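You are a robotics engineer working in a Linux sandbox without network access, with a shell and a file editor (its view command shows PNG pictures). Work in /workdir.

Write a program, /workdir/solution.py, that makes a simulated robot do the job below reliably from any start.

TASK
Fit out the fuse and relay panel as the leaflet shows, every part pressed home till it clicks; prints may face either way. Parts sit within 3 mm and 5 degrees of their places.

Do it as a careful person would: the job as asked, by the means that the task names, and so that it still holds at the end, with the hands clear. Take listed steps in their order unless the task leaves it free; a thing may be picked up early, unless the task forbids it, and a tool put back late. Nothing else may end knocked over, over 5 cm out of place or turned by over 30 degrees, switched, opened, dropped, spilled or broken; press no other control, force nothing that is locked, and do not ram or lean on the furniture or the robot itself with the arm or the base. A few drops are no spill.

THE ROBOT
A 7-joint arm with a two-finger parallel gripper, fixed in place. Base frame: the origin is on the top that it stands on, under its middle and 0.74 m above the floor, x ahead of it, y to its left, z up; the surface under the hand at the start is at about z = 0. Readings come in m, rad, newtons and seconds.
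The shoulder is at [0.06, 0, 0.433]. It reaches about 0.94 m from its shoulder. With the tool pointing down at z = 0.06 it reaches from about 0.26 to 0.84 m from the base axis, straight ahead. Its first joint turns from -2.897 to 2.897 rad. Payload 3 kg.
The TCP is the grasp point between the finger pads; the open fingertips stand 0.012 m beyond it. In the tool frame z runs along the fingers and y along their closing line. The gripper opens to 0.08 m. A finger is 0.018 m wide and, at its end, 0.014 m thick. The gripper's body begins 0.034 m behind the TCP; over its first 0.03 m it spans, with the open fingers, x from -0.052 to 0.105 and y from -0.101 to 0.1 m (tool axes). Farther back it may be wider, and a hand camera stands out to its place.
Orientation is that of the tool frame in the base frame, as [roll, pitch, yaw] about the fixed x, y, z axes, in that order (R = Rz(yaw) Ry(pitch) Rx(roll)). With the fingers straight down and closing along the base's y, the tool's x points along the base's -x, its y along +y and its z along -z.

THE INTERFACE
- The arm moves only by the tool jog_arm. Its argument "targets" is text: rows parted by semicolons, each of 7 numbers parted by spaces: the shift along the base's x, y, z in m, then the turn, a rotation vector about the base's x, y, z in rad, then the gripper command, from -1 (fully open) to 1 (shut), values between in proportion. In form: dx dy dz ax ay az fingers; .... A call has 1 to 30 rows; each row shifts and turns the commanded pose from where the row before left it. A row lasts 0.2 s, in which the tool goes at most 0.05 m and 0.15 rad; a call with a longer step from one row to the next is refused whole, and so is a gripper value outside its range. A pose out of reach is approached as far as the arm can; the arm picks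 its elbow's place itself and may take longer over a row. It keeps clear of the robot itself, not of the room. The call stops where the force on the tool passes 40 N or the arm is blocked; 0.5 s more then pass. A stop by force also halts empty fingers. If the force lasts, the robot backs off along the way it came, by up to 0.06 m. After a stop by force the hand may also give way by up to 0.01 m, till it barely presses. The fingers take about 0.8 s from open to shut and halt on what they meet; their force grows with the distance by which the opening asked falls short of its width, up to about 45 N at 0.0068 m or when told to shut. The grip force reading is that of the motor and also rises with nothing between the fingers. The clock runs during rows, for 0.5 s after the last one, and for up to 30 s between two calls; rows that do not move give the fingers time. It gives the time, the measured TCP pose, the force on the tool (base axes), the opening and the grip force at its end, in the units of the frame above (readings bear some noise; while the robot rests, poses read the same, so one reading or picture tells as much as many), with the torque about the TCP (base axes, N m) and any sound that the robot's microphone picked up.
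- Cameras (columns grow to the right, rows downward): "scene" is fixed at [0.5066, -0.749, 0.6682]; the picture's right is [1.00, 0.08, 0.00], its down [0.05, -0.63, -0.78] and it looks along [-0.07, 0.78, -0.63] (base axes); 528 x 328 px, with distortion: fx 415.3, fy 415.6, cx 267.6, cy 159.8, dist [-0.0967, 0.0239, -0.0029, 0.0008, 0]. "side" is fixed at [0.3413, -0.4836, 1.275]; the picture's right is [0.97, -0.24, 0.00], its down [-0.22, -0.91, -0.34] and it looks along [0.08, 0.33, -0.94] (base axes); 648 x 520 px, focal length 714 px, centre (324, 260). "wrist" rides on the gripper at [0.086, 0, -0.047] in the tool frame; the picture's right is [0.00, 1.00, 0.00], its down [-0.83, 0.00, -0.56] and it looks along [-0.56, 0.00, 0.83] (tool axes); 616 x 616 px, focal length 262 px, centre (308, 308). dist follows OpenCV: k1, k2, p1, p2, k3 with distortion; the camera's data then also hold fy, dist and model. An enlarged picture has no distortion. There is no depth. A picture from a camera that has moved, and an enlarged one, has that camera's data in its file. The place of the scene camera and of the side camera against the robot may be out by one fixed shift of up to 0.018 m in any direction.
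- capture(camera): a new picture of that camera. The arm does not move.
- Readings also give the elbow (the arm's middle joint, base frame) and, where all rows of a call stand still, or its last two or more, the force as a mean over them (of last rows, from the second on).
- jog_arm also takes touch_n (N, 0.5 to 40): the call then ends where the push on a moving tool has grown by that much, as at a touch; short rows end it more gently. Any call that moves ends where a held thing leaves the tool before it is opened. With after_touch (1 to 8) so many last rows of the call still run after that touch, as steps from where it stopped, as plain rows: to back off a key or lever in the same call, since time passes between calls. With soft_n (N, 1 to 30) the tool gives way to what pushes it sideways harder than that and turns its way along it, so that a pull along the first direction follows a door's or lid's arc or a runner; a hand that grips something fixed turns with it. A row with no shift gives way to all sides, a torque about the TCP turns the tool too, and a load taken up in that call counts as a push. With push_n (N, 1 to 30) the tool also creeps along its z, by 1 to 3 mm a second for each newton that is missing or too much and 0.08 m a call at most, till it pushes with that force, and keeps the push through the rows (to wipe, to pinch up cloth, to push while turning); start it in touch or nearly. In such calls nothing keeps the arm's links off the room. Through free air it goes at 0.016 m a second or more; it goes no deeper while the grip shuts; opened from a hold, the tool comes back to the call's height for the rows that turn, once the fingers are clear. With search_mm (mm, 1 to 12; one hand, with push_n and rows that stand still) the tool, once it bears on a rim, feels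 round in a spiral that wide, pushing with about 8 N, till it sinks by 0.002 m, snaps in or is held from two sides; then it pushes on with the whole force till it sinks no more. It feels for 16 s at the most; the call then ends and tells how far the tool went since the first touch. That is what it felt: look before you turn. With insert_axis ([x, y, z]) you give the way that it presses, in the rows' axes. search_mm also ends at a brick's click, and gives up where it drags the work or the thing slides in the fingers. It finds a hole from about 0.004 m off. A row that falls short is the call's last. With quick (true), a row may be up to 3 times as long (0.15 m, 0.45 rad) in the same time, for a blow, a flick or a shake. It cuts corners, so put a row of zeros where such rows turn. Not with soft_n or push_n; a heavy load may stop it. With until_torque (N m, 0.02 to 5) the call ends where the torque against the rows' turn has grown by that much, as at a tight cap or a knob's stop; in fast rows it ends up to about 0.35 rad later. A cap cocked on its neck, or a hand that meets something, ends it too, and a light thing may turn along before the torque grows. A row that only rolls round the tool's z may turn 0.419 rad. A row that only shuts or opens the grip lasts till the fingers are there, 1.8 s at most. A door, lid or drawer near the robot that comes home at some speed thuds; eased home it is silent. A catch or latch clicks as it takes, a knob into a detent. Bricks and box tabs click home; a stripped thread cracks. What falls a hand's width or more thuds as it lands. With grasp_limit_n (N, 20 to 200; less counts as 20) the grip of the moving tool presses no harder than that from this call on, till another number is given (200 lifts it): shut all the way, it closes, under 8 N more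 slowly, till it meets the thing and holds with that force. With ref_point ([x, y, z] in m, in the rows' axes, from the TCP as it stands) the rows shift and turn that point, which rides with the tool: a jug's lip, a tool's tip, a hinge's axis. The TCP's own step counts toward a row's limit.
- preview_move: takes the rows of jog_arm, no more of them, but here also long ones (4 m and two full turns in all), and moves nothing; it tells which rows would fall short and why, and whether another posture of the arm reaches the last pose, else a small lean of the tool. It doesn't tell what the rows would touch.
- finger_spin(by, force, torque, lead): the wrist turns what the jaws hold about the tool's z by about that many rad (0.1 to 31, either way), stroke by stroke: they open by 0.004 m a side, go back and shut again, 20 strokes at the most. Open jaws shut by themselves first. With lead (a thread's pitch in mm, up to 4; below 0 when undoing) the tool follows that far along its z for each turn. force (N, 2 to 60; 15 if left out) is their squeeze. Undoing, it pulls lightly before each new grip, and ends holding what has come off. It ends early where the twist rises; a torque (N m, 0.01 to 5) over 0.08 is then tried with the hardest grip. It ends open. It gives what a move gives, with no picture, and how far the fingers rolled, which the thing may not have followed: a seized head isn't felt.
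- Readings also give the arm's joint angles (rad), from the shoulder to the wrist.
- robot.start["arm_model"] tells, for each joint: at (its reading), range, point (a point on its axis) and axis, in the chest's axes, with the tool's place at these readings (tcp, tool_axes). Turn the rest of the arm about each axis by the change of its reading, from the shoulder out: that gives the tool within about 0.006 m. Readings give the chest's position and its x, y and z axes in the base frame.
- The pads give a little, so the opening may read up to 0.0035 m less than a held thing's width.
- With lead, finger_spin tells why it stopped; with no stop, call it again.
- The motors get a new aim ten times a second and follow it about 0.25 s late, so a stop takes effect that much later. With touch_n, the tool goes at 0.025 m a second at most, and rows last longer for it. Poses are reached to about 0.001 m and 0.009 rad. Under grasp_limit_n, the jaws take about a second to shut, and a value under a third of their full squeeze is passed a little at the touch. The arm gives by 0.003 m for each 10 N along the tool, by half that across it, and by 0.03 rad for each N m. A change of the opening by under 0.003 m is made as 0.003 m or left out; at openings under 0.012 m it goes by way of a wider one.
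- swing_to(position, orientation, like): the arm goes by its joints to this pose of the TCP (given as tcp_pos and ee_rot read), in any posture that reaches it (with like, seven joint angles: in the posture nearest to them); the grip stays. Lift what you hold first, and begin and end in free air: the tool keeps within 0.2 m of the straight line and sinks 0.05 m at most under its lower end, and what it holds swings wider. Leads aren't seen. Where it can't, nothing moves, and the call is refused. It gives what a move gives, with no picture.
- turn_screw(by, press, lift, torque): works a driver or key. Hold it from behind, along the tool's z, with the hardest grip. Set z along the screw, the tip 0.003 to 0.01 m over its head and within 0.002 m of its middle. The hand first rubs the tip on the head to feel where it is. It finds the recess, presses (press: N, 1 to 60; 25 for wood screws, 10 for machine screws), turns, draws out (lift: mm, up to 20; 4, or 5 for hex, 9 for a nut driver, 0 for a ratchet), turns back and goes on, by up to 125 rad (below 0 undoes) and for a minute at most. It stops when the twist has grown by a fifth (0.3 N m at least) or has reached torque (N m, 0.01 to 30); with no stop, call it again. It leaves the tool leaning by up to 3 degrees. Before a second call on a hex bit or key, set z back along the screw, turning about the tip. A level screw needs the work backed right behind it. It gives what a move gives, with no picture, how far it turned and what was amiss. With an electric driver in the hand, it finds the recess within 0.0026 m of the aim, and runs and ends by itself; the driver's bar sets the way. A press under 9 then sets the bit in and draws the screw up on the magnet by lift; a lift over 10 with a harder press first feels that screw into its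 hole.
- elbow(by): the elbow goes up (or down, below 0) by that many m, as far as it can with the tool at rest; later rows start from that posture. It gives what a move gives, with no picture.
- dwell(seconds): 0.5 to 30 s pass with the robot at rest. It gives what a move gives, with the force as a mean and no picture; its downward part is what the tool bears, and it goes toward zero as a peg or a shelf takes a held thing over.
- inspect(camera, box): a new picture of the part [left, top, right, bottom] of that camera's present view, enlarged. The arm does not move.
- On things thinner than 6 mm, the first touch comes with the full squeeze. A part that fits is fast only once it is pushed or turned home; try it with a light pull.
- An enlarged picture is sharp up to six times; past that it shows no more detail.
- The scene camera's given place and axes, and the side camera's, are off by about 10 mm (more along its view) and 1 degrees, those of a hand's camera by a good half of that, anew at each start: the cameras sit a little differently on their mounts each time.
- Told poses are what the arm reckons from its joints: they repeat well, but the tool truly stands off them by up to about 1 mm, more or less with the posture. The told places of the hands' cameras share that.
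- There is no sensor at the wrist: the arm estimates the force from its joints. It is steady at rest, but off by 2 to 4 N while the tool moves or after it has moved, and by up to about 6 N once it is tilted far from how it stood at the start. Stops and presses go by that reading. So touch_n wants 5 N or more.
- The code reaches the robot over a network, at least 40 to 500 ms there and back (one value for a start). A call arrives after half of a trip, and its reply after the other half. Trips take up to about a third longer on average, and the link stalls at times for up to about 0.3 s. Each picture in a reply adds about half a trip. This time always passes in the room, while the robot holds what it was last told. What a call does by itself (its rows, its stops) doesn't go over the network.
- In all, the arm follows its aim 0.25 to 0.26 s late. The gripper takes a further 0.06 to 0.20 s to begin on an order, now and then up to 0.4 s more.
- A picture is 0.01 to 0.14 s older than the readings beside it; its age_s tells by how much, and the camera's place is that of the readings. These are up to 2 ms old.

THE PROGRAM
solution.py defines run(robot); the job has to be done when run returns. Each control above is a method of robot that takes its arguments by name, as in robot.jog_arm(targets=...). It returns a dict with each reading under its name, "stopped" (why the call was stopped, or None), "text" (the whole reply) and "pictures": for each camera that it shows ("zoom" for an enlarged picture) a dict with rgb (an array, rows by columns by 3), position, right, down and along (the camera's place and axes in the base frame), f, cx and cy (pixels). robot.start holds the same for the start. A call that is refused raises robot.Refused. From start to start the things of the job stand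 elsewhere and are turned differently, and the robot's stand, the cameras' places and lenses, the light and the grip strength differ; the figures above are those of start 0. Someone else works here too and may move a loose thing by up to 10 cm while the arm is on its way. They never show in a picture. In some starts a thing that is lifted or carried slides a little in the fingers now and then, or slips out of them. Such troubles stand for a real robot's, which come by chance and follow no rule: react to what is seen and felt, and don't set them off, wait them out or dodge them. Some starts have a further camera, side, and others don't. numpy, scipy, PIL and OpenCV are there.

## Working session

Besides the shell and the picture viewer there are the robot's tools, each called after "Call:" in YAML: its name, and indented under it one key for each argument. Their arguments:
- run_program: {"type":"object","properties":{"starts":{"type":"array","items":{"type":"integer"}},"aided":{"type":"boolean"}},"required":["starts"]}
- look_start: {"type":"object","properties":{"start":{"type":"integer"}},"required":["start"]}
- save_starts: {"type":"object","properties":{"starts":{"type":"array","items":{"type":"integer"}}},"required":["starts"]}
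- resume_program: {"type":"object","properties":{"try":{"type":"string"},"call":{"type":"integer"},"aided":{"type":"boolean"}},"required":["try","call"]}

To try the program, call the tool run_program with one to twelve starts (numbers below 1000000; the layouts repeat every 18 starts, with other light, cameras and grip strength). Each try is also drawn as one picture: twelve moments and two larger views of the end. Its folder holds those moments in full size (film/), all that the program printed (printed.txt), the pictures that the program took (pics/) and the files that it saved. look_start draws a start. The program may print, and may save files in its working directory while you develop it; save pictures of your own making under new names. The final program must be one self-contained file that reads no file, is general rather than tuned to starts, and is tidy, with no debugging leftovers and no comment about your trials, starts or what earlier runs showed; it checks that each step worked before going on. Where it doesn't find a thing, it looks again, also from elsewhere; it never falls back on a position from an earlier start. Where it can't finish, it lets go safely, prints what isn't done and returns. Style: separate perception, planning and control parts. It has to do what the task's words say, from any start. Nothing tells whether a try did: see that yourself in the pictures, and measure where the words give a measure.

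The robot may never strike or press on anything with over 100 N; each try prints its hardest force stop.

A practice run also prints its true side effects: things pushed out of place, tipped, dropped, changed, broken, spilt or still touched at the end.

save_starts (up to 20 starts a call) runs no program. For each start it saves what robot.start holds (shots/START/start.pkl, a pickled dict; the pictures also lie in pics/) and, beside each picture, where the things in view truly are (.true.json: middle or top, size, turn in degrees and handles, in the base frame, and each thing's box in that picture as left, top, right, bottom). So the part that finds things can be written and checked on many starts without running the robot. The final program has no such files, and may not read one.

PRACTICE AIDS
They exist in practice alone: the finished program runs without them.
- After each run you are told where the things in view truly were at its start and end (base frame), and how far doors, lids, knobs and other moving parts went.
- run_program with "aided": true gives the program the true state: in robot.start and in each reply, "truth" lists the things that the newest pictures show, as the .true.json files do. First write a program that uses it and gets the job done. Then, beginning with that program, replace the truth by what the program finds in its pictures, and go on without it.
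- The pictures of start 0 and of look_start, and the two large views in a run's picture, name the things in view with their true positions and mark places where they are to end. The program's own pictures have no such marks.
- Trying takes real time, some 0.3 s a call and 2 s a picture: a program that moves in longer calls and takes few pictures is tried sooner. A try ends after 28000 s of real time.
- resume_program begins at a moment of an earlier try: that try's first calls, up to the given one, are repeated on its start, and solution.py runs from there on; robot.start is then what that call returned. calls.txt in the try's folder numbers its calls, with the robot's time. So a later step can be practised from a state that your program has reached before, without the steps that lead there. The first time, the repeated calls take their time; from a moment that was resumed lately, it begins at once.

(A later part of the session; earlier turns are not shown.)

```bash
cd /workdir; cat dev/src/70_driver.py dev/src/75_looking.py dev/src/80_handling.py dev/src/90_job.py dev/tail.py
```

```text
# ======================================================================================
# Control: the robot's calls
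# ======================================================================================

class Trouble(Exception):
    """A step did not work out."""


class Driver:
    """Moves the robot and keeps its latest readings."""

    def __init__(self, robot):
        self.robot = robot
        self.mount = Mount()
        self.command = -1.0
        self.clicks = 0
        self.note(robot.start)
        self.aim = self.tool
        self.mount.note(self.tool, View(robot.start['pictures']['wrist']).told)

    def note(self, reply):
        self.reply = reply
        self.tool = pose(reply['tcp_pos'], Rotation.from_euler('xyz', reply['ee_rot']).as_matrix())
        self.joints = np.array(reply['joint angles'])
        self.force = np.array(reply['ft_force'])
        self.opening = reply['grip_width']
        heard = [line for line in reply['text'].splitlines() if line.startswith('heard')]
        self.clicks += any('snap' in line or 'click' in line for line in heard)

    def swing(self, goal, joints):
        angles = Rotation.from_matrix(goal[:3, :3]).as_euler('xyz')
        try:
            self.note(self.robot.swing_to(position=goal[:3, 3].tolist(), orientation=angles.tolist(),
                                          like=joints.tolist()))
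        except self.robot.Refused as refusal:
            raise Trouble(f'the arm refused a swing: {refusal}')
        if not self.settle(goal):
            raise Trouble('a swing was stopped')

    def follow(self, *legs, **options):
        """Go straight from goal to goal, each given with its longest step a row; tells whether the tool got there."""
        rows, start = [], self.aim
        for goal, step in legs:
            shift, spin = difference(goal, start)
            count = int(np.ceil(max(norm(shift) / step, norm(spin) / 0.1, 1)))
            rows += [' '.join(f'{value:.6f}' for value in (*shift / count, *spin / count, self.command))] * count
            start = goal
        for done in range(0, len(rows), 30):
            self.note(self.robot.jog_arm(targets=';'.join(rows[done:done + 30]), **options))
            if self.reply['stopped']:
                break
        return self.settle(start)

    def glide(self, goal, step=0.025, **options):
        return self.follow((goal, step), **options)

    def feel(self, near, goal, force):
        """Go to a pose near a goal and creep on; tells whether the tool met that force on the way."""
        return not self.follow((near, 5 * MM), (goal, 1.2 * MM), touch_n=force)

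    def withdraw(self, way):
        """Back out along an approach, slowly at first."""
        return self.follow((pose(way.back * 0.015) @ self.aim, 5 * MM), (way.hover, 0.025))

    def settle(self, goal):
        arrived = not self.reply['stopped'] and 'out of reach' not in self.reply['text']
        self.aim = goal if arrived else self.tool
        return arrived

    def grip(self, opening, limit=200):
        command = float(np.clip(1 - opening / 0.04, -1, 1))
        if command != self.command:
            self.command = command
            self.glide(self.aim, grasp_limit_n=limit)

    def look(self):
        return self.wrist_view(self.robot.capture(camera='wrist')['pictures']['wrist'])

    def zoom(self, place, radius):
        """An enlarged picture of a ball round a place."""
        whole = View(self.robot.start['pictures']['wrist'], self.mount)
        whole.told = self.tool @ self.mount.told()
        size = len(whole.rgb)
        local = apply(inv(whole.frame), place[None])[0]
        half = np.clip(whole.focal[0] * radius * norm(local) / local[2] ** 2, size / 12, size / 2)
        column, row = np.clip(whole.project(place), half, size - half)
        box = [int(column - half), int(row - half), int(column - half) + int(2 * half), int(row - half) + int(2 * half)]
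        return self.wrist_view(self.robot.inspect(camera='wrist', box=box)['pictures']['zoom'])

    def wrist_view(self, picture):
        view = View(picture, self.mount)
        self.mount.note(self.tool, view.told)
        view.tool, view.opening = view.told @ inv(self.mount.told()), self.opening
        return view
# ======================================================================================
# Control: getting about and looking
# ======================================================================================

UNEXPLORED = Boxes.spanning((200, 1300, -1300, 1300, 0, 285), (0, 200, 280, 1300, 0, 285), (0, 200, -1300, -220, 0, 285))


class Scout:
    """Takes the hand round the bench and keeps the knowledge of it up to date."""

    def __init__(self, driver, arm):
        self.driver, self.arm = driver, arm
        self.bench = Bench(spot_panel([View(picture) for picture in driver.reply['pictures'].values()]))
        self.load = Boxes()
        self.scores = {}
        self.blanks = {kind: [] for kind in KIT}

    def hand(self):
        return PALM + fingers(self.driver.opening) + self.load

    def travel(self, goal, joints, obstacles):
        way = self.arm.route(self.driver.joints, joints, self.hand(), obstacles)
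        if way is None:
            raise Trouble('there is no clear way')
        for step in way[:-1]:
            self.driver.swing(self.arm.tools(step)[0], step)
        self.driver.swing(goal, joints)

    def visit(self, place, toward, distance, obstacles, roll=None, blockers=Boxes()):
        """Brings the camera to look at a place; tells whether it got there."""
        goals, costs = lookouts(place, unit(toward), distance, self.driver.mount.true(), self.bench.screens() + blockers, roll)
        for _ in range(3):
            choice = best_posture(self.arm, goals, costs, self.hand(), obstacles, self.driver.joints)
            if choice is None:
                break
            try:
                self.travel(*choice, obstacles)
                return True
            except Trouble:
                costs = costs + 3 * (norm(goals[:, :3] - choice[0][:3], axis=(1, 2)) < 1)
        return False

    def mask(self, views, boxes=Boxes(), margin=0.003):
        for view in views:
            view.hide((fingers(view.opening) + PALM[:2]).grown(margin).at(view.tool) + boxes)

    def survey(self):
        """Finds the panel, the leaflet, the boards and the parts."""
        driver, bench = self.driver, self.bench
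        driver.glide(pose(Z * max(0.36 - driver.tool[2, 3], 0)) @ driver.aim)
        self.orient_panel()
        wide, tiles = self.sweep(bench.room() + STAND + UNEXPLORED)
        self.place_leaflet(wide, 0.02)
        self.calibrate()
        self.place_leaflet(wide, 0.003)
        self.take_stock(tiles, (0,))

    def orient_panel(self):
        """Tells the panel's front from its back by its labels, looking again until they show."""
        driver, bench = self.driver, self.bench
        for roll in (None, 0, np.pi / 2, -np.pi / 2):
            if self.visit(bench.place(0, 0), Z, 0.43, STAND + UNEXPLORED, roll):
                yaws = np.concatenate([np.arange(-8, 9, 2), np.arange(172, 189, 2)]) * DEG
                panel, score = align_labels(driver.zoom(bench.place(0, 0), 0.17), bench.panel, 0.05, yaws)
                if score > 0.42:
                    bench.panel = panel
                    return
                bench.panel = spot_panel([driver.look()])
        raise Trouble('the panel was not found')

    def sweep(self, obstacles):
        """Wide pictures from over the whole bench, and enlarged ones that tile it."""
        wide, tiles = [], []
        for x, y in ((0, 0.06), (-0.26, 0.06), (-0.26, -0.16), (0, -0.16), (0.26, -0.16), (0.26, 0.06)):
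            if self.visit(self.bench.place(x, y), Z, 0.42, obstacles):
                wide.append(self.driver.look())
                for dx, dy in itertools.product((-0.1, 0.1), repeat=2):
                    tiles.append(self.driver.zoom(self.bench.place(x + dx, y + dy), 0.125))
        if len(wide) < 3:
            raise Trouble('the bench could not be looked over')
        return wide, tiles

    def place_leaflet(self, wide, margin):
        bench = self.bench
        self.mask(wide, STAND.grown(margin), margin)
        bench.table = table_hue(wide, bench.panel)
        bench.leaflet = find_leaflet(wide, bench.panel, bench.table)

    def calibrate(self):
        """Looks at the panel's labels from all sides to learn how the camera sits on the hand."""
        bench = self.bench
        middle_of_deck = bench.place(0, -0.015, DECK)
        low_things = Boxes.spanning((-550, 550, -350, 350, 0, 50)).at(bench.panel)
        obstacles = bench.room() + STAND + bench.screens().grown(0.02)[len(STAND):] + low_things
        inward = heading(self.arm.shoulder - middle_of_deck)
        views = []
        for twist in (0, 0.7, -0.7):
            for x, y, distance, roll in ((0, 0, 0.19, 0), (0.6, -0.2, 0.2, 1.6), (0, -0.65, 0.3, 1.0),
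                                         (0, -0.1, 0.33, -0.5), (-0.6, -0.2, 0.2, -1.6), (0, -0.6, 0.18, -2.5)):
                if self.visit(middle_of_deck, bench.panel[:3, :3] @ [x, y, 1], distance, obstacles, inward + roll + twist):
                    views.append(self.driver.zoom(middle_of_deck, 0.11))
            panel, misfit = calibrate(views, bench.panel, self.driver.mount)
            if misfit < 0.2 * MM:
                bench.panel = panel
                return
        raise Trouble('the camera could not be calibrated')

    def take_stock(self, tiles, levels):
        """Finds the boards and the loose parts; faint ones are also sought at these levels on the panel."""
        bench = self.bench
        screens = bench.screens().grown(0.003) + bench.cleared().loose().grown(MM)
        self.mask(tiles, screens + PANEL.at(bench.panel).grown(-2 * MM))
        bench.boards = find_boards(tiles, bench.panel, bench.table)

        def search(kind, zone, halves):
            return [(score, frame) for score, frame in candidates(kind, bench.table, tiles, zone, halves, bench.fixtures())
                    if all(norm(middle(kind.shape, frame) - blank) > 0.012 for blank in self.blanks[kind])]

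        options = {kind: search(kind, bench.panel, ZONE) for kind in KIT if kind not in bench.fitted}
        found = assign(options)
        self.mask(tiles, screens)
        for kind, level in itertools.product(options, levels):
            if kind not in found or found[kind][0] < (0.1 if level else 0.3):
                options[kind] += search(kind, bench.panel @ pose(Z * level), (0.125, 0.075))
                options[kind].sort(key=lambda fit: -fit[0])
        bench.parts = bench.cleared().parts
        bench.parts.update({kind: frame for kind, (_, frame) in assign(options).items()})

    def find(self, kind):
        """Makes sure where a part lies, and looks the bench over again if it is not where it was."""
        for _ in range(3):
            if kind in self.bench.parts and self.examine(kind):
                return
            self.driver.grip(0.08)
            self.take_stock(self.sweep(self.bench.obstacles())[1], (0, DECK))
        if kind not in self.bench.parts or not self.examine(kind):
            raise Trouble(f'the {kind.name} was not found')

    def examine(self, kind):
        """Looks at a part closely from three sides; tells whether it is there."""
        bench, guess = self.bench, self.bench.parts[kind]
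        place, views = middle(kind.shape, guess), []
        blockers = bench.fixtures() + bench.loose(kind)
        for x, y in ((0.45, -0.35), (-0.45, -0.35), (0, 0.05)):
            if self.visit(place, bench.panel[:3, :3] @ [x, y, 1], 0.22, bench.obstacles(), blockers=blockers):
                views.append(self.driver.zoom(place, 0.045 + 0.3 * kind.shape.size.max()))
        self.mask(views)
        blockers = (blockers + bench.screens()).grown(-MM)
        floor = bench.panel[2, 3] + DECK * (place[2] > DECK and PANEL.at(bench.panel).distances(place).min() < 0.03)
        fit = pinpoint(kind, bench.table, views, guess, floor, blockers)
        if fit[0] < kind.faintest:
            self.blanks[kind].append(place)
            return False
        self.scores[kind], bench.parts[kind] = settled(kind, bench.table, views, fit, floor + np.array([0, 0.008]), blockers)
        return True

    def sight(self, kind):
        """The small level move that takes a part from where it is thought to lie to where the camera sees it."""
        bench, shape, frame = self.bench, kind.shape, self.bench.parts[kind]
        view = self.driver.zoom(middle(shape, frame), 0.012 + 0.6 * shape.size.max())
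        self.mask([view], margin=MM)
        blockers = (bench.fixtures() + bench.loose(kind)).grown(-MM)
        score, seen = refit(kind, bench.table, [view], frame, blockers, (3 * MM, 1.5 * MM, 1.2 * MM))
        shift, spin = difference(seen @ pose(shape.middle), frame @ pose(shape.middle))
        if score < 0.5 * kind.faintest or norm(shift) > 3 * MM:
            raise Trouble(f'the {kind.name} is not where it was')
        place = middle(shape, frame)
        return pose(place + shift * [1, 1, 0]) @ turn(Z * spin[2]) @ pose(-place)

    def sight_held(self, kind, local):
        """The score of the part in the hand, and the tool's pose in its frame."""
        view = self.driver.zoom(middle(kind.shape, self.driver.tool @ inv(local)), 0.015 + 0.6 * kind.shape.size.max())
        self.mask([view], margin=0.3 * MM)
        return fit_held(kind, self.bench.table, view, local)

    def sight_panel(self):
        """The small move that takes the panel from where it is thought to stand to where the camera sees it."""
        bench = self.bench
        view = self.driver.zoom(bench.place(0, -0.015, DECK), 0.11)
        panel = sight_panel(view, bench.panel, bench.fixtures() + bench.cleared().loose() + self.hand().at(view.tool))
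        return np.eye(4) if panel is None else panel @ inv(bench.panel)
# ======================================================================================
# Control: handling the parts
# ======================================================================================

def raised(frame, height):
    return pose(Z * height) @ frame


class Fitter:
    """Takes the parts, lays them ready where need be, starts them in their places and presses them home."""

    def __init__(self, robot):
        self.driver, self.arm = Driver(robot), Arm(robot.start)
        self.scout = Scout(self.driver, self.arm)
        self.bench = self.scout.bench

    def planner(self):
        return Planner(self.arm, self.bench, self.driver.joints)

    def install(self, kind):
        troubles = 0
        for _ in range(12):
            try:
                self.scout.find(kind)
                hold = self.planner().fit(kind)
                if hold is None:
                    self.make_ready(kind)
                    continue
                self.take(kind, hold)
                self.start(kind, hold)
                self.press(kind)
                return
            except Trouble as trouble:
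                troubles += 1
                if troubles == 5:
                    raise
                self.note(trouble)
        raise Trouble(f'the {kind.name} could not be laid ready')

    def note(self, *words):
        pass

    def make_ready(self, kind):
        hold = self.planner().move(kind)
        if hold is None:
            raise Trouble(f'there is no room to take the {kind.name}')
        self.take(kind, hold)
        self.scout.travel(hold.leave.hover, hold.leave.joints, self.bench.obstacles(kind))
        self.set_down(kind, hold, hold.leave)
        self.bench.parts[kind] = hold.rest

    def take(self, kind, hold):
        """Grips a part and lifts it."""
        driver, scout, bench, shape = self.driver, self.scout, self.bench, kind.shape
        driver.grip(hold.opening)
        scout.travel(hold.take.hover, hold.take.joints, bench.obstacles())
        back = unit(hold.take.hover[:3, 3] - hold.tool[:3, 3])
        try:
            if not driver.glide(pose(back * 0.045) @ hold.tool, step=0.012):
                raise Trouble(f'the hand was stopped over the {kind.name}')
            tool = scout.sight(kind) @ hold.tool
            if not driver.trim(pose(back * 0.009) @ tool):
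                raise Trouble(f'the hand was stopped over the {kind.name}')
            tool = self.reach_down(kind, tool, back)
            shift, spin = difference(inv(tool) @ driver.tool, np.eye(4))
            hold.local = nudged(hold.local, [shift[0], 0, shift[2], 0, spin[1], 0])
            driver.grip(0, limit=20 if abs(hold.local[2, 1]) > 0.5 else 200)
            if not holds_part(shape, hold.local, driver.opening):
                raise Trouble(f'the fingers did not close on the {kind.name}')
        except Trouble:
            driver.grip(hold.opening)
            driver.glide(pose(back * 0.05) @ driver.aim, step=0.01)
            driver.glide(hold.take.hover)
            raise
        hold.held = driver.opening
        scout.load = shape.solid.at(inv(hold.local))
        driver.glide(pose(back * 0.015) @ driver.aim, step=0.005)
        driver.glide(hold.take.hover, step=0.015)
        self.check_grip(kind, hold)

    def reach_down(self, kind, tool, back):
        """Brings the fingers round a part; tips that go close to its floor feel for it. Gives the tool's pose meant."""
        driver = self.driver
        gap = fingers(0).at(tool).corners()[..., 2].min() - underside(kind.shape, self.bench.parts[kind])
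        beyond = gap + 1.5 * MM if gap < 2 * MM else 0
        if driver.feel(pose(-back * (0.009 + beyond / back[2])) @ driver.aim):
            early = driver.tool[2, 3] - tool[2, 3] + gap - 0.2 * MM
            if not beyond or early > 2 * MM:
                raise Trouble(f'the fingers met something beside the {kind.name}')
            tool = raised(tool, early)
        driver.trim(tool)
        return tool

    def check_grip(self, kind, hold):
        if abs(self.driver.opening - hold.held) > 2.5 * MM:
            self.scout.load = Boxes()
            raise Trouble(f'the {kind.name} slipped')

    def set_down(self, kind, hold, way):
        """Lowers the part in the hand along a way until it rests, and lets it go."""
        driver = self.driver
        back = unit(way.hover[:3, 3] - way.tool[:3, 3])
        if driver.glide(pose(back * 0.04) @ way.tool, step=0.015) and driver.glide(pose(back * 0.004) @ way.tool, touch_n=8):
            driver.feel(raised(way.tool, -MM))
        self.let_go(hold.opening, way)

    def let_go(self, opening, way):
        driver = self.driver
        driver.grip(opening)
        self.scout.load = Boxes()
        back = unit(way.hover[:3, 3] - way.tool[:3, 3])
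        driver.glide(pose(back * 0.02) @ driver.aim, step=0.005)
        driver.glide(way.hover)

    def start(self, kind, hold):
        """Starts the part in the hand in its place, and lets it go."""
        driver, scout = self.driver, self.scout
        scout.travel(hold.leave.hover, hold.leave.joints, self.bench.obstacles(kind))
        self.check_grip(kind, hold)
        goal = scout.sight_panel() @ hold.goal
        driver.glide(raised(goal, 0.04) @ hold.local, step=0.015)
        score, local = scout.sight_held(kind, hold.local)
        self.note('held', score, inv(hold.local) @ local)
        tool = goal @ hold.local
        for x, y in ((0, 0), (1, 0), (-1, 0), (0, 1), (0, -1), (2, 0), (-2, 0)):
            aim = tool @ pose((0, y * MM, 0))
            aim = pose(unit(np.cross(tool[:3, 1], Z)) * x * MM) @ aim
            driver.trim(raised(aim, kind.entry - kind.proud + 2 * MM))
            driver.feel(raised(driver.aim, kind.proud - kind.entry - 2 * MM), 10)
            left = driver.tool[2, 3] - aim[2, 3]
            self.note('insert', x, y, left, driver.force)
            if left < max(kind.entry - kind.proud - 2 * MM, 0):
                break
            driver.glide(raised(driver.aim, 2 * MM), step=2 * MM)
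        else:
            driver.glide(hold.leave.hover, step=0.01)
            raise Trouble(f'the {kind.name} would not go in')
        self.bench.parts[kind] = goal
        self.let_go(hold.width + LET_GO, hold.leave)

    def press(self, kind):
        """Presses a part that has been started until it clicks home."""
        driver, bench = self.driver, self.bench
        way = self.planner().press(kind)
        if way is None:
            raise Trouble(f'there is no room to press the {kind.name}')
        driver.grip(0)
        self.scout.travel(way.hover, way.joints, bench.obstacles())
        driver.glide(raised(way.tool, 0.03), step=0.02)
        driver.trim(raised(way.tool, kind.entry + 2 * MM))
        clicks = driver.clicks
        for force in (18, 27, 34):
            driver.feel(raised(way.tool, -0.015), force)
            self.note('press', force, driver.tool[2, 3] - way.tool[2, 3], driver.force, driver.clicks - clicks)
            if driver.clicks > clicks:
                break
        left = driver.tool[2, 3] - way.tool[2, 3]
        driver.glide(way.hover)
        if left > 1.5 * MM:
            raise Trouble(f'the {kind.name} did not go home')
        bench.parts[kind] = bench.home(kind)
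        bench.fitted.append(kind)


def holds_part(shape, local, opening):
    """Whether an opening of the fingers goes with a part held in this way, by its pins or by its body."""
    closing = np.abs(local[:3, 1])
    return shape.size @ closing - 3.5 * MM < opening < np.ptp(shape.corners @ closing) + 1.5 * MM
# ======================================================================================
# The job
# ======================================================================================

def run(robot):
    fitter = Fitter(robot)
    fitter.scout.survey()
    for kind in KIT:
        fitter.install(kind)
import pickle, time, os, resource
LOG = open('log.txt', 'w'); T0 = time.time()
np.set_printoptions(suppress=True, linewidth=200, precision=4)
cv2.setNumThreads(1)
def log(*a): print('[%4.0f %4.0f]' % (time.time() - T0, time.process_time()), *a, file=LOG, flush=True)
def pack(v):
    return dict(rgb=cv2.imencode('.png', v.rgb)[1], told=v.told, focal=v.focal, centre=v.centre, tool=v.tool, opening=v.opening)
import traceback
NAMES = dict(zip([k.name for k in KIT], ['twenty amp fuse','ten amp fuse','five amp fuse','fifteen amp fuse','seven and a half amp fuse','thirty amp fuse','fuse cover','starter relay','lamp relay','flasher unit','ignition unit','diode block','test port bung']))
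TRUTH = {}
CALLS = open('calls2.txt', 'w')
class Spy:
    def __init__(s, robot): s.robot = robot; s.n = 0; s.start = robot.start; s.Refused = robot.Refused
    def __getattr__(s, name):
        f = getattr(s.robot, name)
        def call(**k):
            s.n += 1
            try: r = f(**k)
            except s.Refused as e:
                log('#%d REFUSED' % s.n, name, e); raise
            for t in r.get('truth') or []: TRUTH[t['name']] = t
            if 'tcp_pos' in r:
                kk = {a: (b.split(';')[0] + ' x%d' % (b.count(';') + 1) if a == 'targets' else b) for a, b in k.items() if a not in ('like', 'position', 'orientation')}
                extra = [l for l in r['text'].splitlines() if l.split(':')[0] not in ('t', 'tcp_pos', 'ee_rot', 'ft_force', 'ft_torque', 'grip_width', 'finger_force', 'joint angles', 'elbow', 'chest position', 'chest axes') and not l.startswith('joints allow')]
                print(s.n, r['t'], name, kk, r['tcp_pos'], r['ee_rot'], 'F', r['ft_force'], 'w', r['grip_width'], r['finger_force'], extra, file=CALLS, flush=True)
                odd = [l for l in extra if 'changed by as much as was asked' not in l and not l.startswith('heard: snap') and not l.startswith('mean')]
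                if odd and name in ('jog_arm', 'swing_to'): log('#%d' % s.n, name, [l[:150] for l in odd])
            return r
        return call
def mm(v): return (np.asarray(v) * 1000).round(1)
def vec(F): return np.concatenate([mm(F[:3, 3]), np.degrees(Rotation.from_matrix(F[:3, :3]).as_rotvec()).round(1)])
def centre(shape, F): return apply(F, ((shape.corners.min(0) + shape.corners.max(0)) / 2)[None])[0]
def versus(kind, F):
    t = TRUTH.get(NAMES[kind.name])
    return '' if t is None else 'err %s tilt %.0f/%s' % (mm(centre(kind.shape, F) - t['centre']), np.degrees(np.arccos(np.clip(F[2, 2], -1, 1))), t.get('tilt'))
SHOTS = []
def wrap(cls, name, after=None, before=None):
    f = getattr(cls, name)
    def g(s, *a, **k):
        if before: before(s, *a, **k)
        try: r = f(s, *a, **k)
        except Trouble as e:
            log('#%d  %s TROUBLE' % (SPY.n, name), e); raise
        if after: after(s, r, *a, **k)
        return r
    setattr(cls, name, g)
_zoom = Driver.zoom
def zoom(s, *a):
    s.last = _zoom(s, *a); return s.last
Driver.zoom = zoom
def keep(tag, s, kind, F):
    pickle.dump(dict(tag=tag, kind=kind and kind.name, F=F, view=pack(s.driver.last), error=s.driver.mount.error, table=s.bench.table, truth=kind and TRUTH.get(NAMES[kind.name])), open('shot_%03d_%s.pkl' % (SPY.n, tag), 'wb'))
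wrap(Scout, 'travel')
wrap(Scout, 'take_stock', lambda s, r, *a: log('#%d stock' % SPY.n, len(s.bench.boards), 'missing', [k.name for k in KIT if k not in s.bench.parts]))
wrap(Scout, 'examine', lambda s, r, k: log('#%d examine' % SPY.n, k.name, r, '%.2f' % s.scores.get(k, 0), mm(middle(k.shape, inv(s.bench.panel) @ s.bench.parts[k])), s.bench.parts[k][2, :3].round(2), versus(k, s.bench.parts[k])))
wrap(Scout, 'sight', lambda s, r, k: (log('#%d  sight' % SPY.n, mm(middle(k.shape, r @ s.bench.parts[k]) - middle(k.shape, s.bench.parts[k])), vec(r)[5]), keep('sight', s, k, r @ s.bench.parts[k])))
wrap(Scout, 'sight_panel', lambda s, r: (log('#%d  panel' % SPY.n, vec(inv(s.bench.panel @ pose(Z * DECK)) @ r @ s.bench.panel @ pose(Z * DECK))), keep('panel', s, None, s.bench.panel)))
wrap(Scout, 'sight_held', lambda s, r, k, l: (log('#%d  held %.2f' % (SPY.n, r[0]), vec(pose(-k.shape.middle) @ l @ inv(r[1]) @ pose(k.shape.middle)), versus(k, s.driver.last.tool @ inv(l))), keep('held', s, k, s.driver.last.tool @ inv(l))))
wrap(Fitter, 'reach_down', lambda s, r, k, tool, back: log('#%d  down' % SPY.n, mm(r[2, 3] - tool[2, 3]), vec(inv(r) @ s.driver.tool)))
wrap(Fitter, 'take', lambda s, r, k, h: (log('#%d  took %.1f of %.1f' % (SPY.n, h.held * 1000, h.width * 1000)), s.scout.sight_held(k, h.local)), lambda s, k, h: log('#%d take' % SPY.n, k.name, 'move' if h.rest is not None else 'FIT', 'cost %.1f lean %.0f->%.0f' % (h.cost, lean_of(h.tool) / DEG, lean_of(h.leave.tool) / DEG), 'closing', h.local[:3, 1].round(), mm(h.local[:3, 3])))
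wrap(Fitter, 'start'); wrap(Fitter, 'set_down'); wrap(Fitter, 'make_ready')
def state(s):
    b = s.bench
    pickle.dump(dict(n=SPY.n, panel=b.panel, table=b.table, leaflet=b.leaflet, boards=b.boards, parts={k.name: f for k, f in b.parts.items()}, fitted=[k.name for k in b.fitted], error=s.driver.mount.error, told=s.driver.mount.told(), joints=s.driver.joints, start={k: v for k, v in SPY.start.items() if k != 'pictures'}), open('state_%03d.pkl' % SPY.n, 'wb'))
wrap(Fitter, 'press', lambda s, r, k: log('#%d DONE' % SPY.n, k.name))
wrap(Fitter, 'planner', None, state)
def note(s, *w):
    if w[0] == 'insert': log('#%d  insert' % SPY.n, w[1], w[2], 'left %.1f' % (w[3] * 1000), w[4])
    elif w[0] == 'press': log('#%d  press' % SPY.n, w[1], 'left %.1f' % (w[2] * 1000), w[3], 'clicks', w[4])
Fitter.note = note
_run = run
def run(robot):
    global SPY
    SPY = Spy(robot)
    try: _run(SPY)
    except Exception: log(traceback.format_exc()[-900:])
    log('end', SPY.n, resource.getrusage(0).ru_maxrss)
```

```bash
cd /workdir; cat dev/src/30_view.py dev/src/32_scene.py
```

```text
# ======================================================================================
# Perception: pictures
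# ======================================================================================

TO_TONE = np.array([[1 / 3, 1, 0], [1 / 3, -1, -1], [1 / 3, 0, 1]], np.float32)


class Mount:
    """Where the wrist camera sits on the tool: as told, and by how much that is out."""

    def __init__(self):
        self.samples = []
        self.error = np.eye(4)

    def note(self, tool, camera):
        self.samples.append(inv(tool) @ camera)

    def told(self):
        samples = np.array(self.samples)
        return pose(samples[:, :3, 3].mean(0), Rotation.from_matrix(samples[:, :3, :3]).mean().as_matrix())

    def true(self):
        return self.told() @ self.error


class View:
    """A picture with its camera."""

    def __init__(self, picture, mount=None):
        self.rgb = np.asarray(picture['rgb'])
        axes = np.transpose([picture['right'], picture['down'], picture['along']])
        self.told = pose(picture['position'], Rotation.from_matrix(axes).as_matrix())
        self.focal = np.array([picture['f'], picture.get('fy', picture['f'])])
        self.centre = np.array([picture['cx'], picture['cy']]) - 0.5
        self.lens = picture.get('dist')
        self.mount = mount
        self.blurred = {}
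        self.hidden = np.zeros(self.rgb.shape[:2], bool)

    @property
    def frame(self):
        return self.told if self.mount is None else self.told @ self.mount.error

    @property
    def eye(self):
        return self.frame[:3, 3]

    def project(self, points):
        """Columns and rows of points (..., 3); far outside the picture for those behind it."""
        frame = self.frame
        local = (points - frame[:3, 3]) @ frame[:3, :3]
        flat = local[..., :2] / np.maximum(local[..., 2:], 1e-3)
        if self.lens is not None:
            k1, k2, p1, p2, k3 = self.lens
            x, y = np.moveaxis(np.clip(flat, -1, 1), -1, 0)
            r = x * x + y * y
            gain = 1 + r * (k1 + r * (k2 + r * k3))
            flat = np.stack([x * gain + 2 * p1 * x * y + p2 * (r + 2 * x * x),
                             y * gain + 2 * p2 * x * y + p1 * (r + 2 * y * y)], axis=-1)
        return np.where(local[..., 2:] > 1e-3, flat * self.focal + self.centre, -1e4)

    def rays(self, pixels):
        flat = (np.asarray(pixels, float) - self.centre) / self.focal
        return np.concatenate([flat, np.ones_like(flat[..., :1])], axis=-1) @ self.frame[:3, :3].T

    def pixel_size(self, place):
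        return (place - self.eye) @ self.frame[:3, 2] / self.focal[0]

    def tones(self, pixels, softness):
        """Log brightness and hue at pixels, after a blur of about so many of them; nan where unseen."""
        octave = int(np.clip(np.round(2 * np.log2(max(softness, 0.7))), -1, 6))
        if octave not in self.blurred:
            self.blurred[octave] = np.dstack([cv2.GaussianBlur(self.rgb, (0, 0), 2 ** (octave / 2)),
                                              np.where(self.hidden, 0, 255).astype(np.uint8)])
        values = read(self.blurred[octave], pixels)
        tones = np.log(values[..., :3] + np.float32(3)) @ TO_TONE
        tones[values[..., 3] < 255] = np.nan
        return tones

    def hide(self, boxes):
        """From now on leave out what these boxes cover, and no more."""
        rows, columns = np.indices(np.array(self.hidden.shape) // 6) * 6 + 3
        rays = self.rays(np.column_stack([columns.ravel(), rows.ravel()]))
        covered = ndimage.binary_dilation(boxes.block(self.eye + 0 * rays, rays).reshape(rows.shape))
        self.hidden = cv2.resize(covered.astype(np.uint8), self.hidden.shape[::-1]) > 0
        self.blurred = {}

    def window(self, grid):
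        """The rows and columns of a grid that the picture takes in, or None."""
        pixels = self.project(grid.points[::4, ::4])
        inside = np.all((pixels > 0) & (pixels < self.hidden.shape[::-1]), axis=2)
        if not inside.any():
            return None
        spans = (np.flatnonzero(inside.any(axis=axis)) * 4 for axis in (1, 0))
        return tuple(slice(max(span[0] - 4, 0), span[-1] + 5) for span in spans)

    def shows(self, points, blockers):
        """Which of the points (n, 3) lie in the picture with none of the blockers before them."""
        pixels = self.project(points)
        inside = np.all((pixels > 2) & (pixels < np.array(self.rgb.shape[1::-1]) - 3), axis=1)
        inside[inside] = ~self.hidden[tuple(pixels[inside, ::-1].astype(int).T)]
        return inside & ~blockers.block(points, self.eye - points)

    def sample(self, image, points, outside=np.nan):
        """The values of an image of this view at the places where the points show."""
        return read(np.asarray(image, np.float32), self.project(points), outside)


def read(image, pixels, outside=0):
    """The values of an image at columns and rows (..., 2)."""
    flat = pixels.reshape(-1, 2).astype(np.float32)
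    sheet = np.pad(flat, ((0, -len(flat) % 512), (0, 0))).reshape(-1, 512, 2)
    values = cv2.remap(image, sheet, None, cv2.INTER_LINEAR,
                       borderMode=cv2.BORDER_CONSTANT, borderValue=(outside,) * 4)
    return values.reshape((-1,) + image.shape[2:])[:len(flat)].reshape(pixels.shape[:-1] + image.shape[2:])


class Grid:
    """A raster of points in the x-y plane of a frame."""

    def __init__(self, frame, half_x, half_y, step):
        self.frame, self.step = frame, step
        self.middle = np.round(np.array([half_x, half_y]) / step).astype(int)
        rows, columns = np.indices(2 * self.middle[::-1] + 1)
        self.points = self.place(np.stack([columns, rows], axis=-1))

    def place(self, cells):
        local = (np.asarray(cells) - self.middle) * self.step
        return local @ self.frame[:3, :2].T + self.frame[:3, 3]

    def cell(self, points):
        return (points - self.frame[:3, 3]) @ self.frame[:3, :2] / self.step + self.middle


def blur(image, sigma):
    return cv2.GaussianBlur(np.asarray(image, np.float32), (0, 0), sigma)


def best_match(grid, evidence, pattern, reach, yaws):
    """The level pose at which a pattern fits layers of evidence on a grid best, and the score.

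    pattern(x, y) gives a weight for each layer at places in the thing's own frame.
    """
    local = Grid(np.eye(4), reach, reach, grid.step).points
    best = (-np.inf, None)
    for yaw in yaws:
        x, y, _ = np.moveaxis(local @ turn(Z * yaw)[:3, :3], -1, 0)
        score = sum(cv2.filter2D(np.asarray(layer, np.float32), -1, np.asarray(weights, np.float32),
                                 borderType=cv2.BORDER_CONSTANT)
                    for layer, weights in zip(evidence, pattern(x, y)))
        _, top, _, cell = cv2.minMaxLoc(score)
        if top > best[0]:
            best = (top, pose(grid.place(cell), grid.frame[:3, :3]) @ turn(Z * yaw))
    return best[1], best[0]


def region(mask):
    """Weights that take the mean over a mask."""
    return mask / max(mask.sum(), 1)
# ======================================================================================
# Perception: the panel and the other large things
# ======================================================================================

def spot_panel(views):
    """The rough pose of the panel: a dark block on a light table, with the leaflet behind it."""
    grid = Grid(pose((0.4, 0, 0.025)), 0.6, 0.9, 0.006)
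    levels = []
    for view in views:
        level = view.sample(np.log(view.rgb.mean(axis=2) + 4), grid.points)
        levels.append(level - np.nanmedian(level))
    darkness = np.mean([np.nan_to_num(np.clip(-level, 0, 1.1), nan=0.4) for level in levels], axis=0)

    def pattern(x, y):
        inside = (np.abs(x) < 0.092) & (np.abs(y) < 0.05)
        beside = (np.abs(x) < 0.1) & (np.abs(np.abs(y) - 0.09) < 0.015)
        ends = (np.abs(np.abs(x) - 0.125) < 0.012) & (np.abs(y) < 0.06)
        return [region(inside) - 0.6 * region(beside) - 0.4 * region(ends)]

    frame, _ = best_match(grid, [darkness], pattern, 0.16, np.arange(0, 180, 5) * DEG)
    frame[2, 3] = 0
    return frame


def label_places():
    return np.column_stack([LABELS[:, :2], np.full(len(LABELS), DECK)])


def label_halves():
    return 1.75 * LABELS[:, 2:] + 0.6 * MM


def ink(view, grid):
    """Small bright marks on a dark ground, seen on a grid."""
    grey = view.sample(view.rgb.mean(axis=2), grid.points, outside=0)
    size = int(8 * MM / grid.step) | 1
    ground = cv2.morphologyEx(grey, cv2.MORPH_OPEN, np.ones((size, size), np.uint8))
    return grey - ground, ground


def align_labels(view, panel, reach, yaws):
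    """The pose near a rough one at which the labels show in a view, and how well they do."""
    grid = Grid(panel @ pose(Z * DECK), 0.1 + reach, 0.06 + reach, 0.8 * MM)
    marks, ground = ink(view, grid)
    evidence = np.clip(marks / (ground + 10), 0, 1.5) * (ground < 0.7 * np.median(view.rgb.mean(axis=2)) + 30)

    def pattern(x, y):
        offsets = np.abs(np.stack([x, y], axis=-1)[:, :, None] - LABELS[:, :2]) - label_halves()
        beyond = offsets.max(axis=3).min(axis=2)
        return [region(beyond < 0) - region((beyond > 0.8 * MM) & (beyond < 3 * MM))]

    frame, score = best_match(grid, [evidence], pattern, 0.105, yaws)
    return frame @ pose(-Z * DECK), score


def find_labels(view, panel, blockers):
    """The pixels of the labels in a view, given the panel within a few mm; nan where unseen."""
    pixels = np.full((len(LABELS), 2), np.nan)
    for n, (place, half) in enumerate(zip(label_places(), label_halves())):
        frame = panel @ pose(place)
        outline = apply(frame, CORNERS[::2] * [*half, 0])
        rays = outline[:, None] + unit(view.eye - outline)[:, None] * np.arange(2, 90, 2)[:, None] * MM
        seen = view.project(outline)
        if seen.min() < 3 or seen.max() > len(view.rgb) - 4 or blockers.distances(rays).min() == 0:
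            continue
        grid = Grid(frame, half[0] + 8 * MM, half[1] + 8 * MM, 0.2 * MM)
        marks, _ = ink(view, grid)
        local = apply(inv(frame), grid.points)[..., :2]
        filled = cv2.blur(marks, tuple((2 * half / grid.step).astype(int) | 1))
        middle = local.reshape(-1, 2)[np.argmax(filled * (np.abs(local).max(axis=2) < 4 * MM))]
        for _ in range(3):
            window = np.all(np.abs(local - middle) < half + 0.9 * MM, axis=2)
            weights = np.clip(marks[window] / (np.percentile(marks[window], 97) + 1) - 0.3, 1e-6, 0.5)
            middle = np.average(local[window], axis=0, weights=weights)
        spread = np.sqrt(np.average((local[window] - middle) ** 2, axis=0, weights=weights))
        if np.all(np.abs(spread - LABELS[n, 2:]) < 0.08 * LABELS[n, 2:] + 0.1 * MM):
            pixels[n] = view.project(apply(frame, np.array([[*middle, 0]])))[0]
    return pixels


def label_errors(view, pixels, panel, shake):
    """How far the labels seen lie from those of the panel, in mm at their distance.

    The camera is taken to stand off its place by shake (mm and mrad), which counts as an error too.
    """
    local = apply(inv(nudged(view.frame, shake * MM)) @ panel, label_places())
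    errors = (local[:, :2] / local[:, 2:] - (pixels - view.centre) / view.focal) * local[:, 2:] / MM
    return np.concatenate([errors[~np.isnan(pixels[:, 0])].ravel(), shake * [0.25, 0.25, 0.25, 0.1, 0.1, 0.1]])


def sight_panel(view, panel, blockers):
    """The panel's pose as the arm reckons places in the posture of a view; None if too few labels show."""
    pixels = find_labels(view, panel, blockers)
    if np.sum(~np.isnan(pixels[:, 0])) < 3:
        return None
    shake = least_squares(lambda values: label_errors(view, pixels, panel, values), np.zeros(6), loss='cauchy', f_scale=0.3).x
    return view.frame @ inv(nudged(view.frame, shake * MM)) @ panel


def calibrate(views, panel, mount):
    """Finds the camera's error on its mount along with the panel's pose; gives that and the misfit."""
    def state(values):
        mount.error = nudged(np.eye(4), values[:6] * MM)
        return nudged(panel, np.array([*values[6:9], 0, 0, values[9]]) * MM)

    def errors(values):
        frame = state(values)
        shakes = values[10:].reshape(-1, 6)
        seen = [label_errors(view, pixels, frame, shake) for view, pixels, shake in zip(views, found, shakes)]
        return np.concatenate(seen + [values[:6] * 0.006, values[8:9] * 0.1])

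    values = np.zeros(10 + 6 * len(views))
    rough = [align_labels(view, panel, 0.035, np.arange(-3, 4, 1.5) * DEG)[0] for view in views]
    for loss, scale in (('soft_l1', 1.0), ('cauchy', 0.15)):
        found = [find_labels(view, frame, PANEL.at(frame)) for view, frame in zip(views, rough)]
        values = least_squares(errors, values, loss=loss, f_scale=scale, ftol=1e-5).x
        rough = [state(values)] * len(views)
    seen = sum(np.sum(~np.isnan(pixels[:, 0])) >= 6 for pixels in found)
    return rough[0], np.percentile(np.abs(errors(values)), 85) * MM if seen >= 4 else np.inf
```

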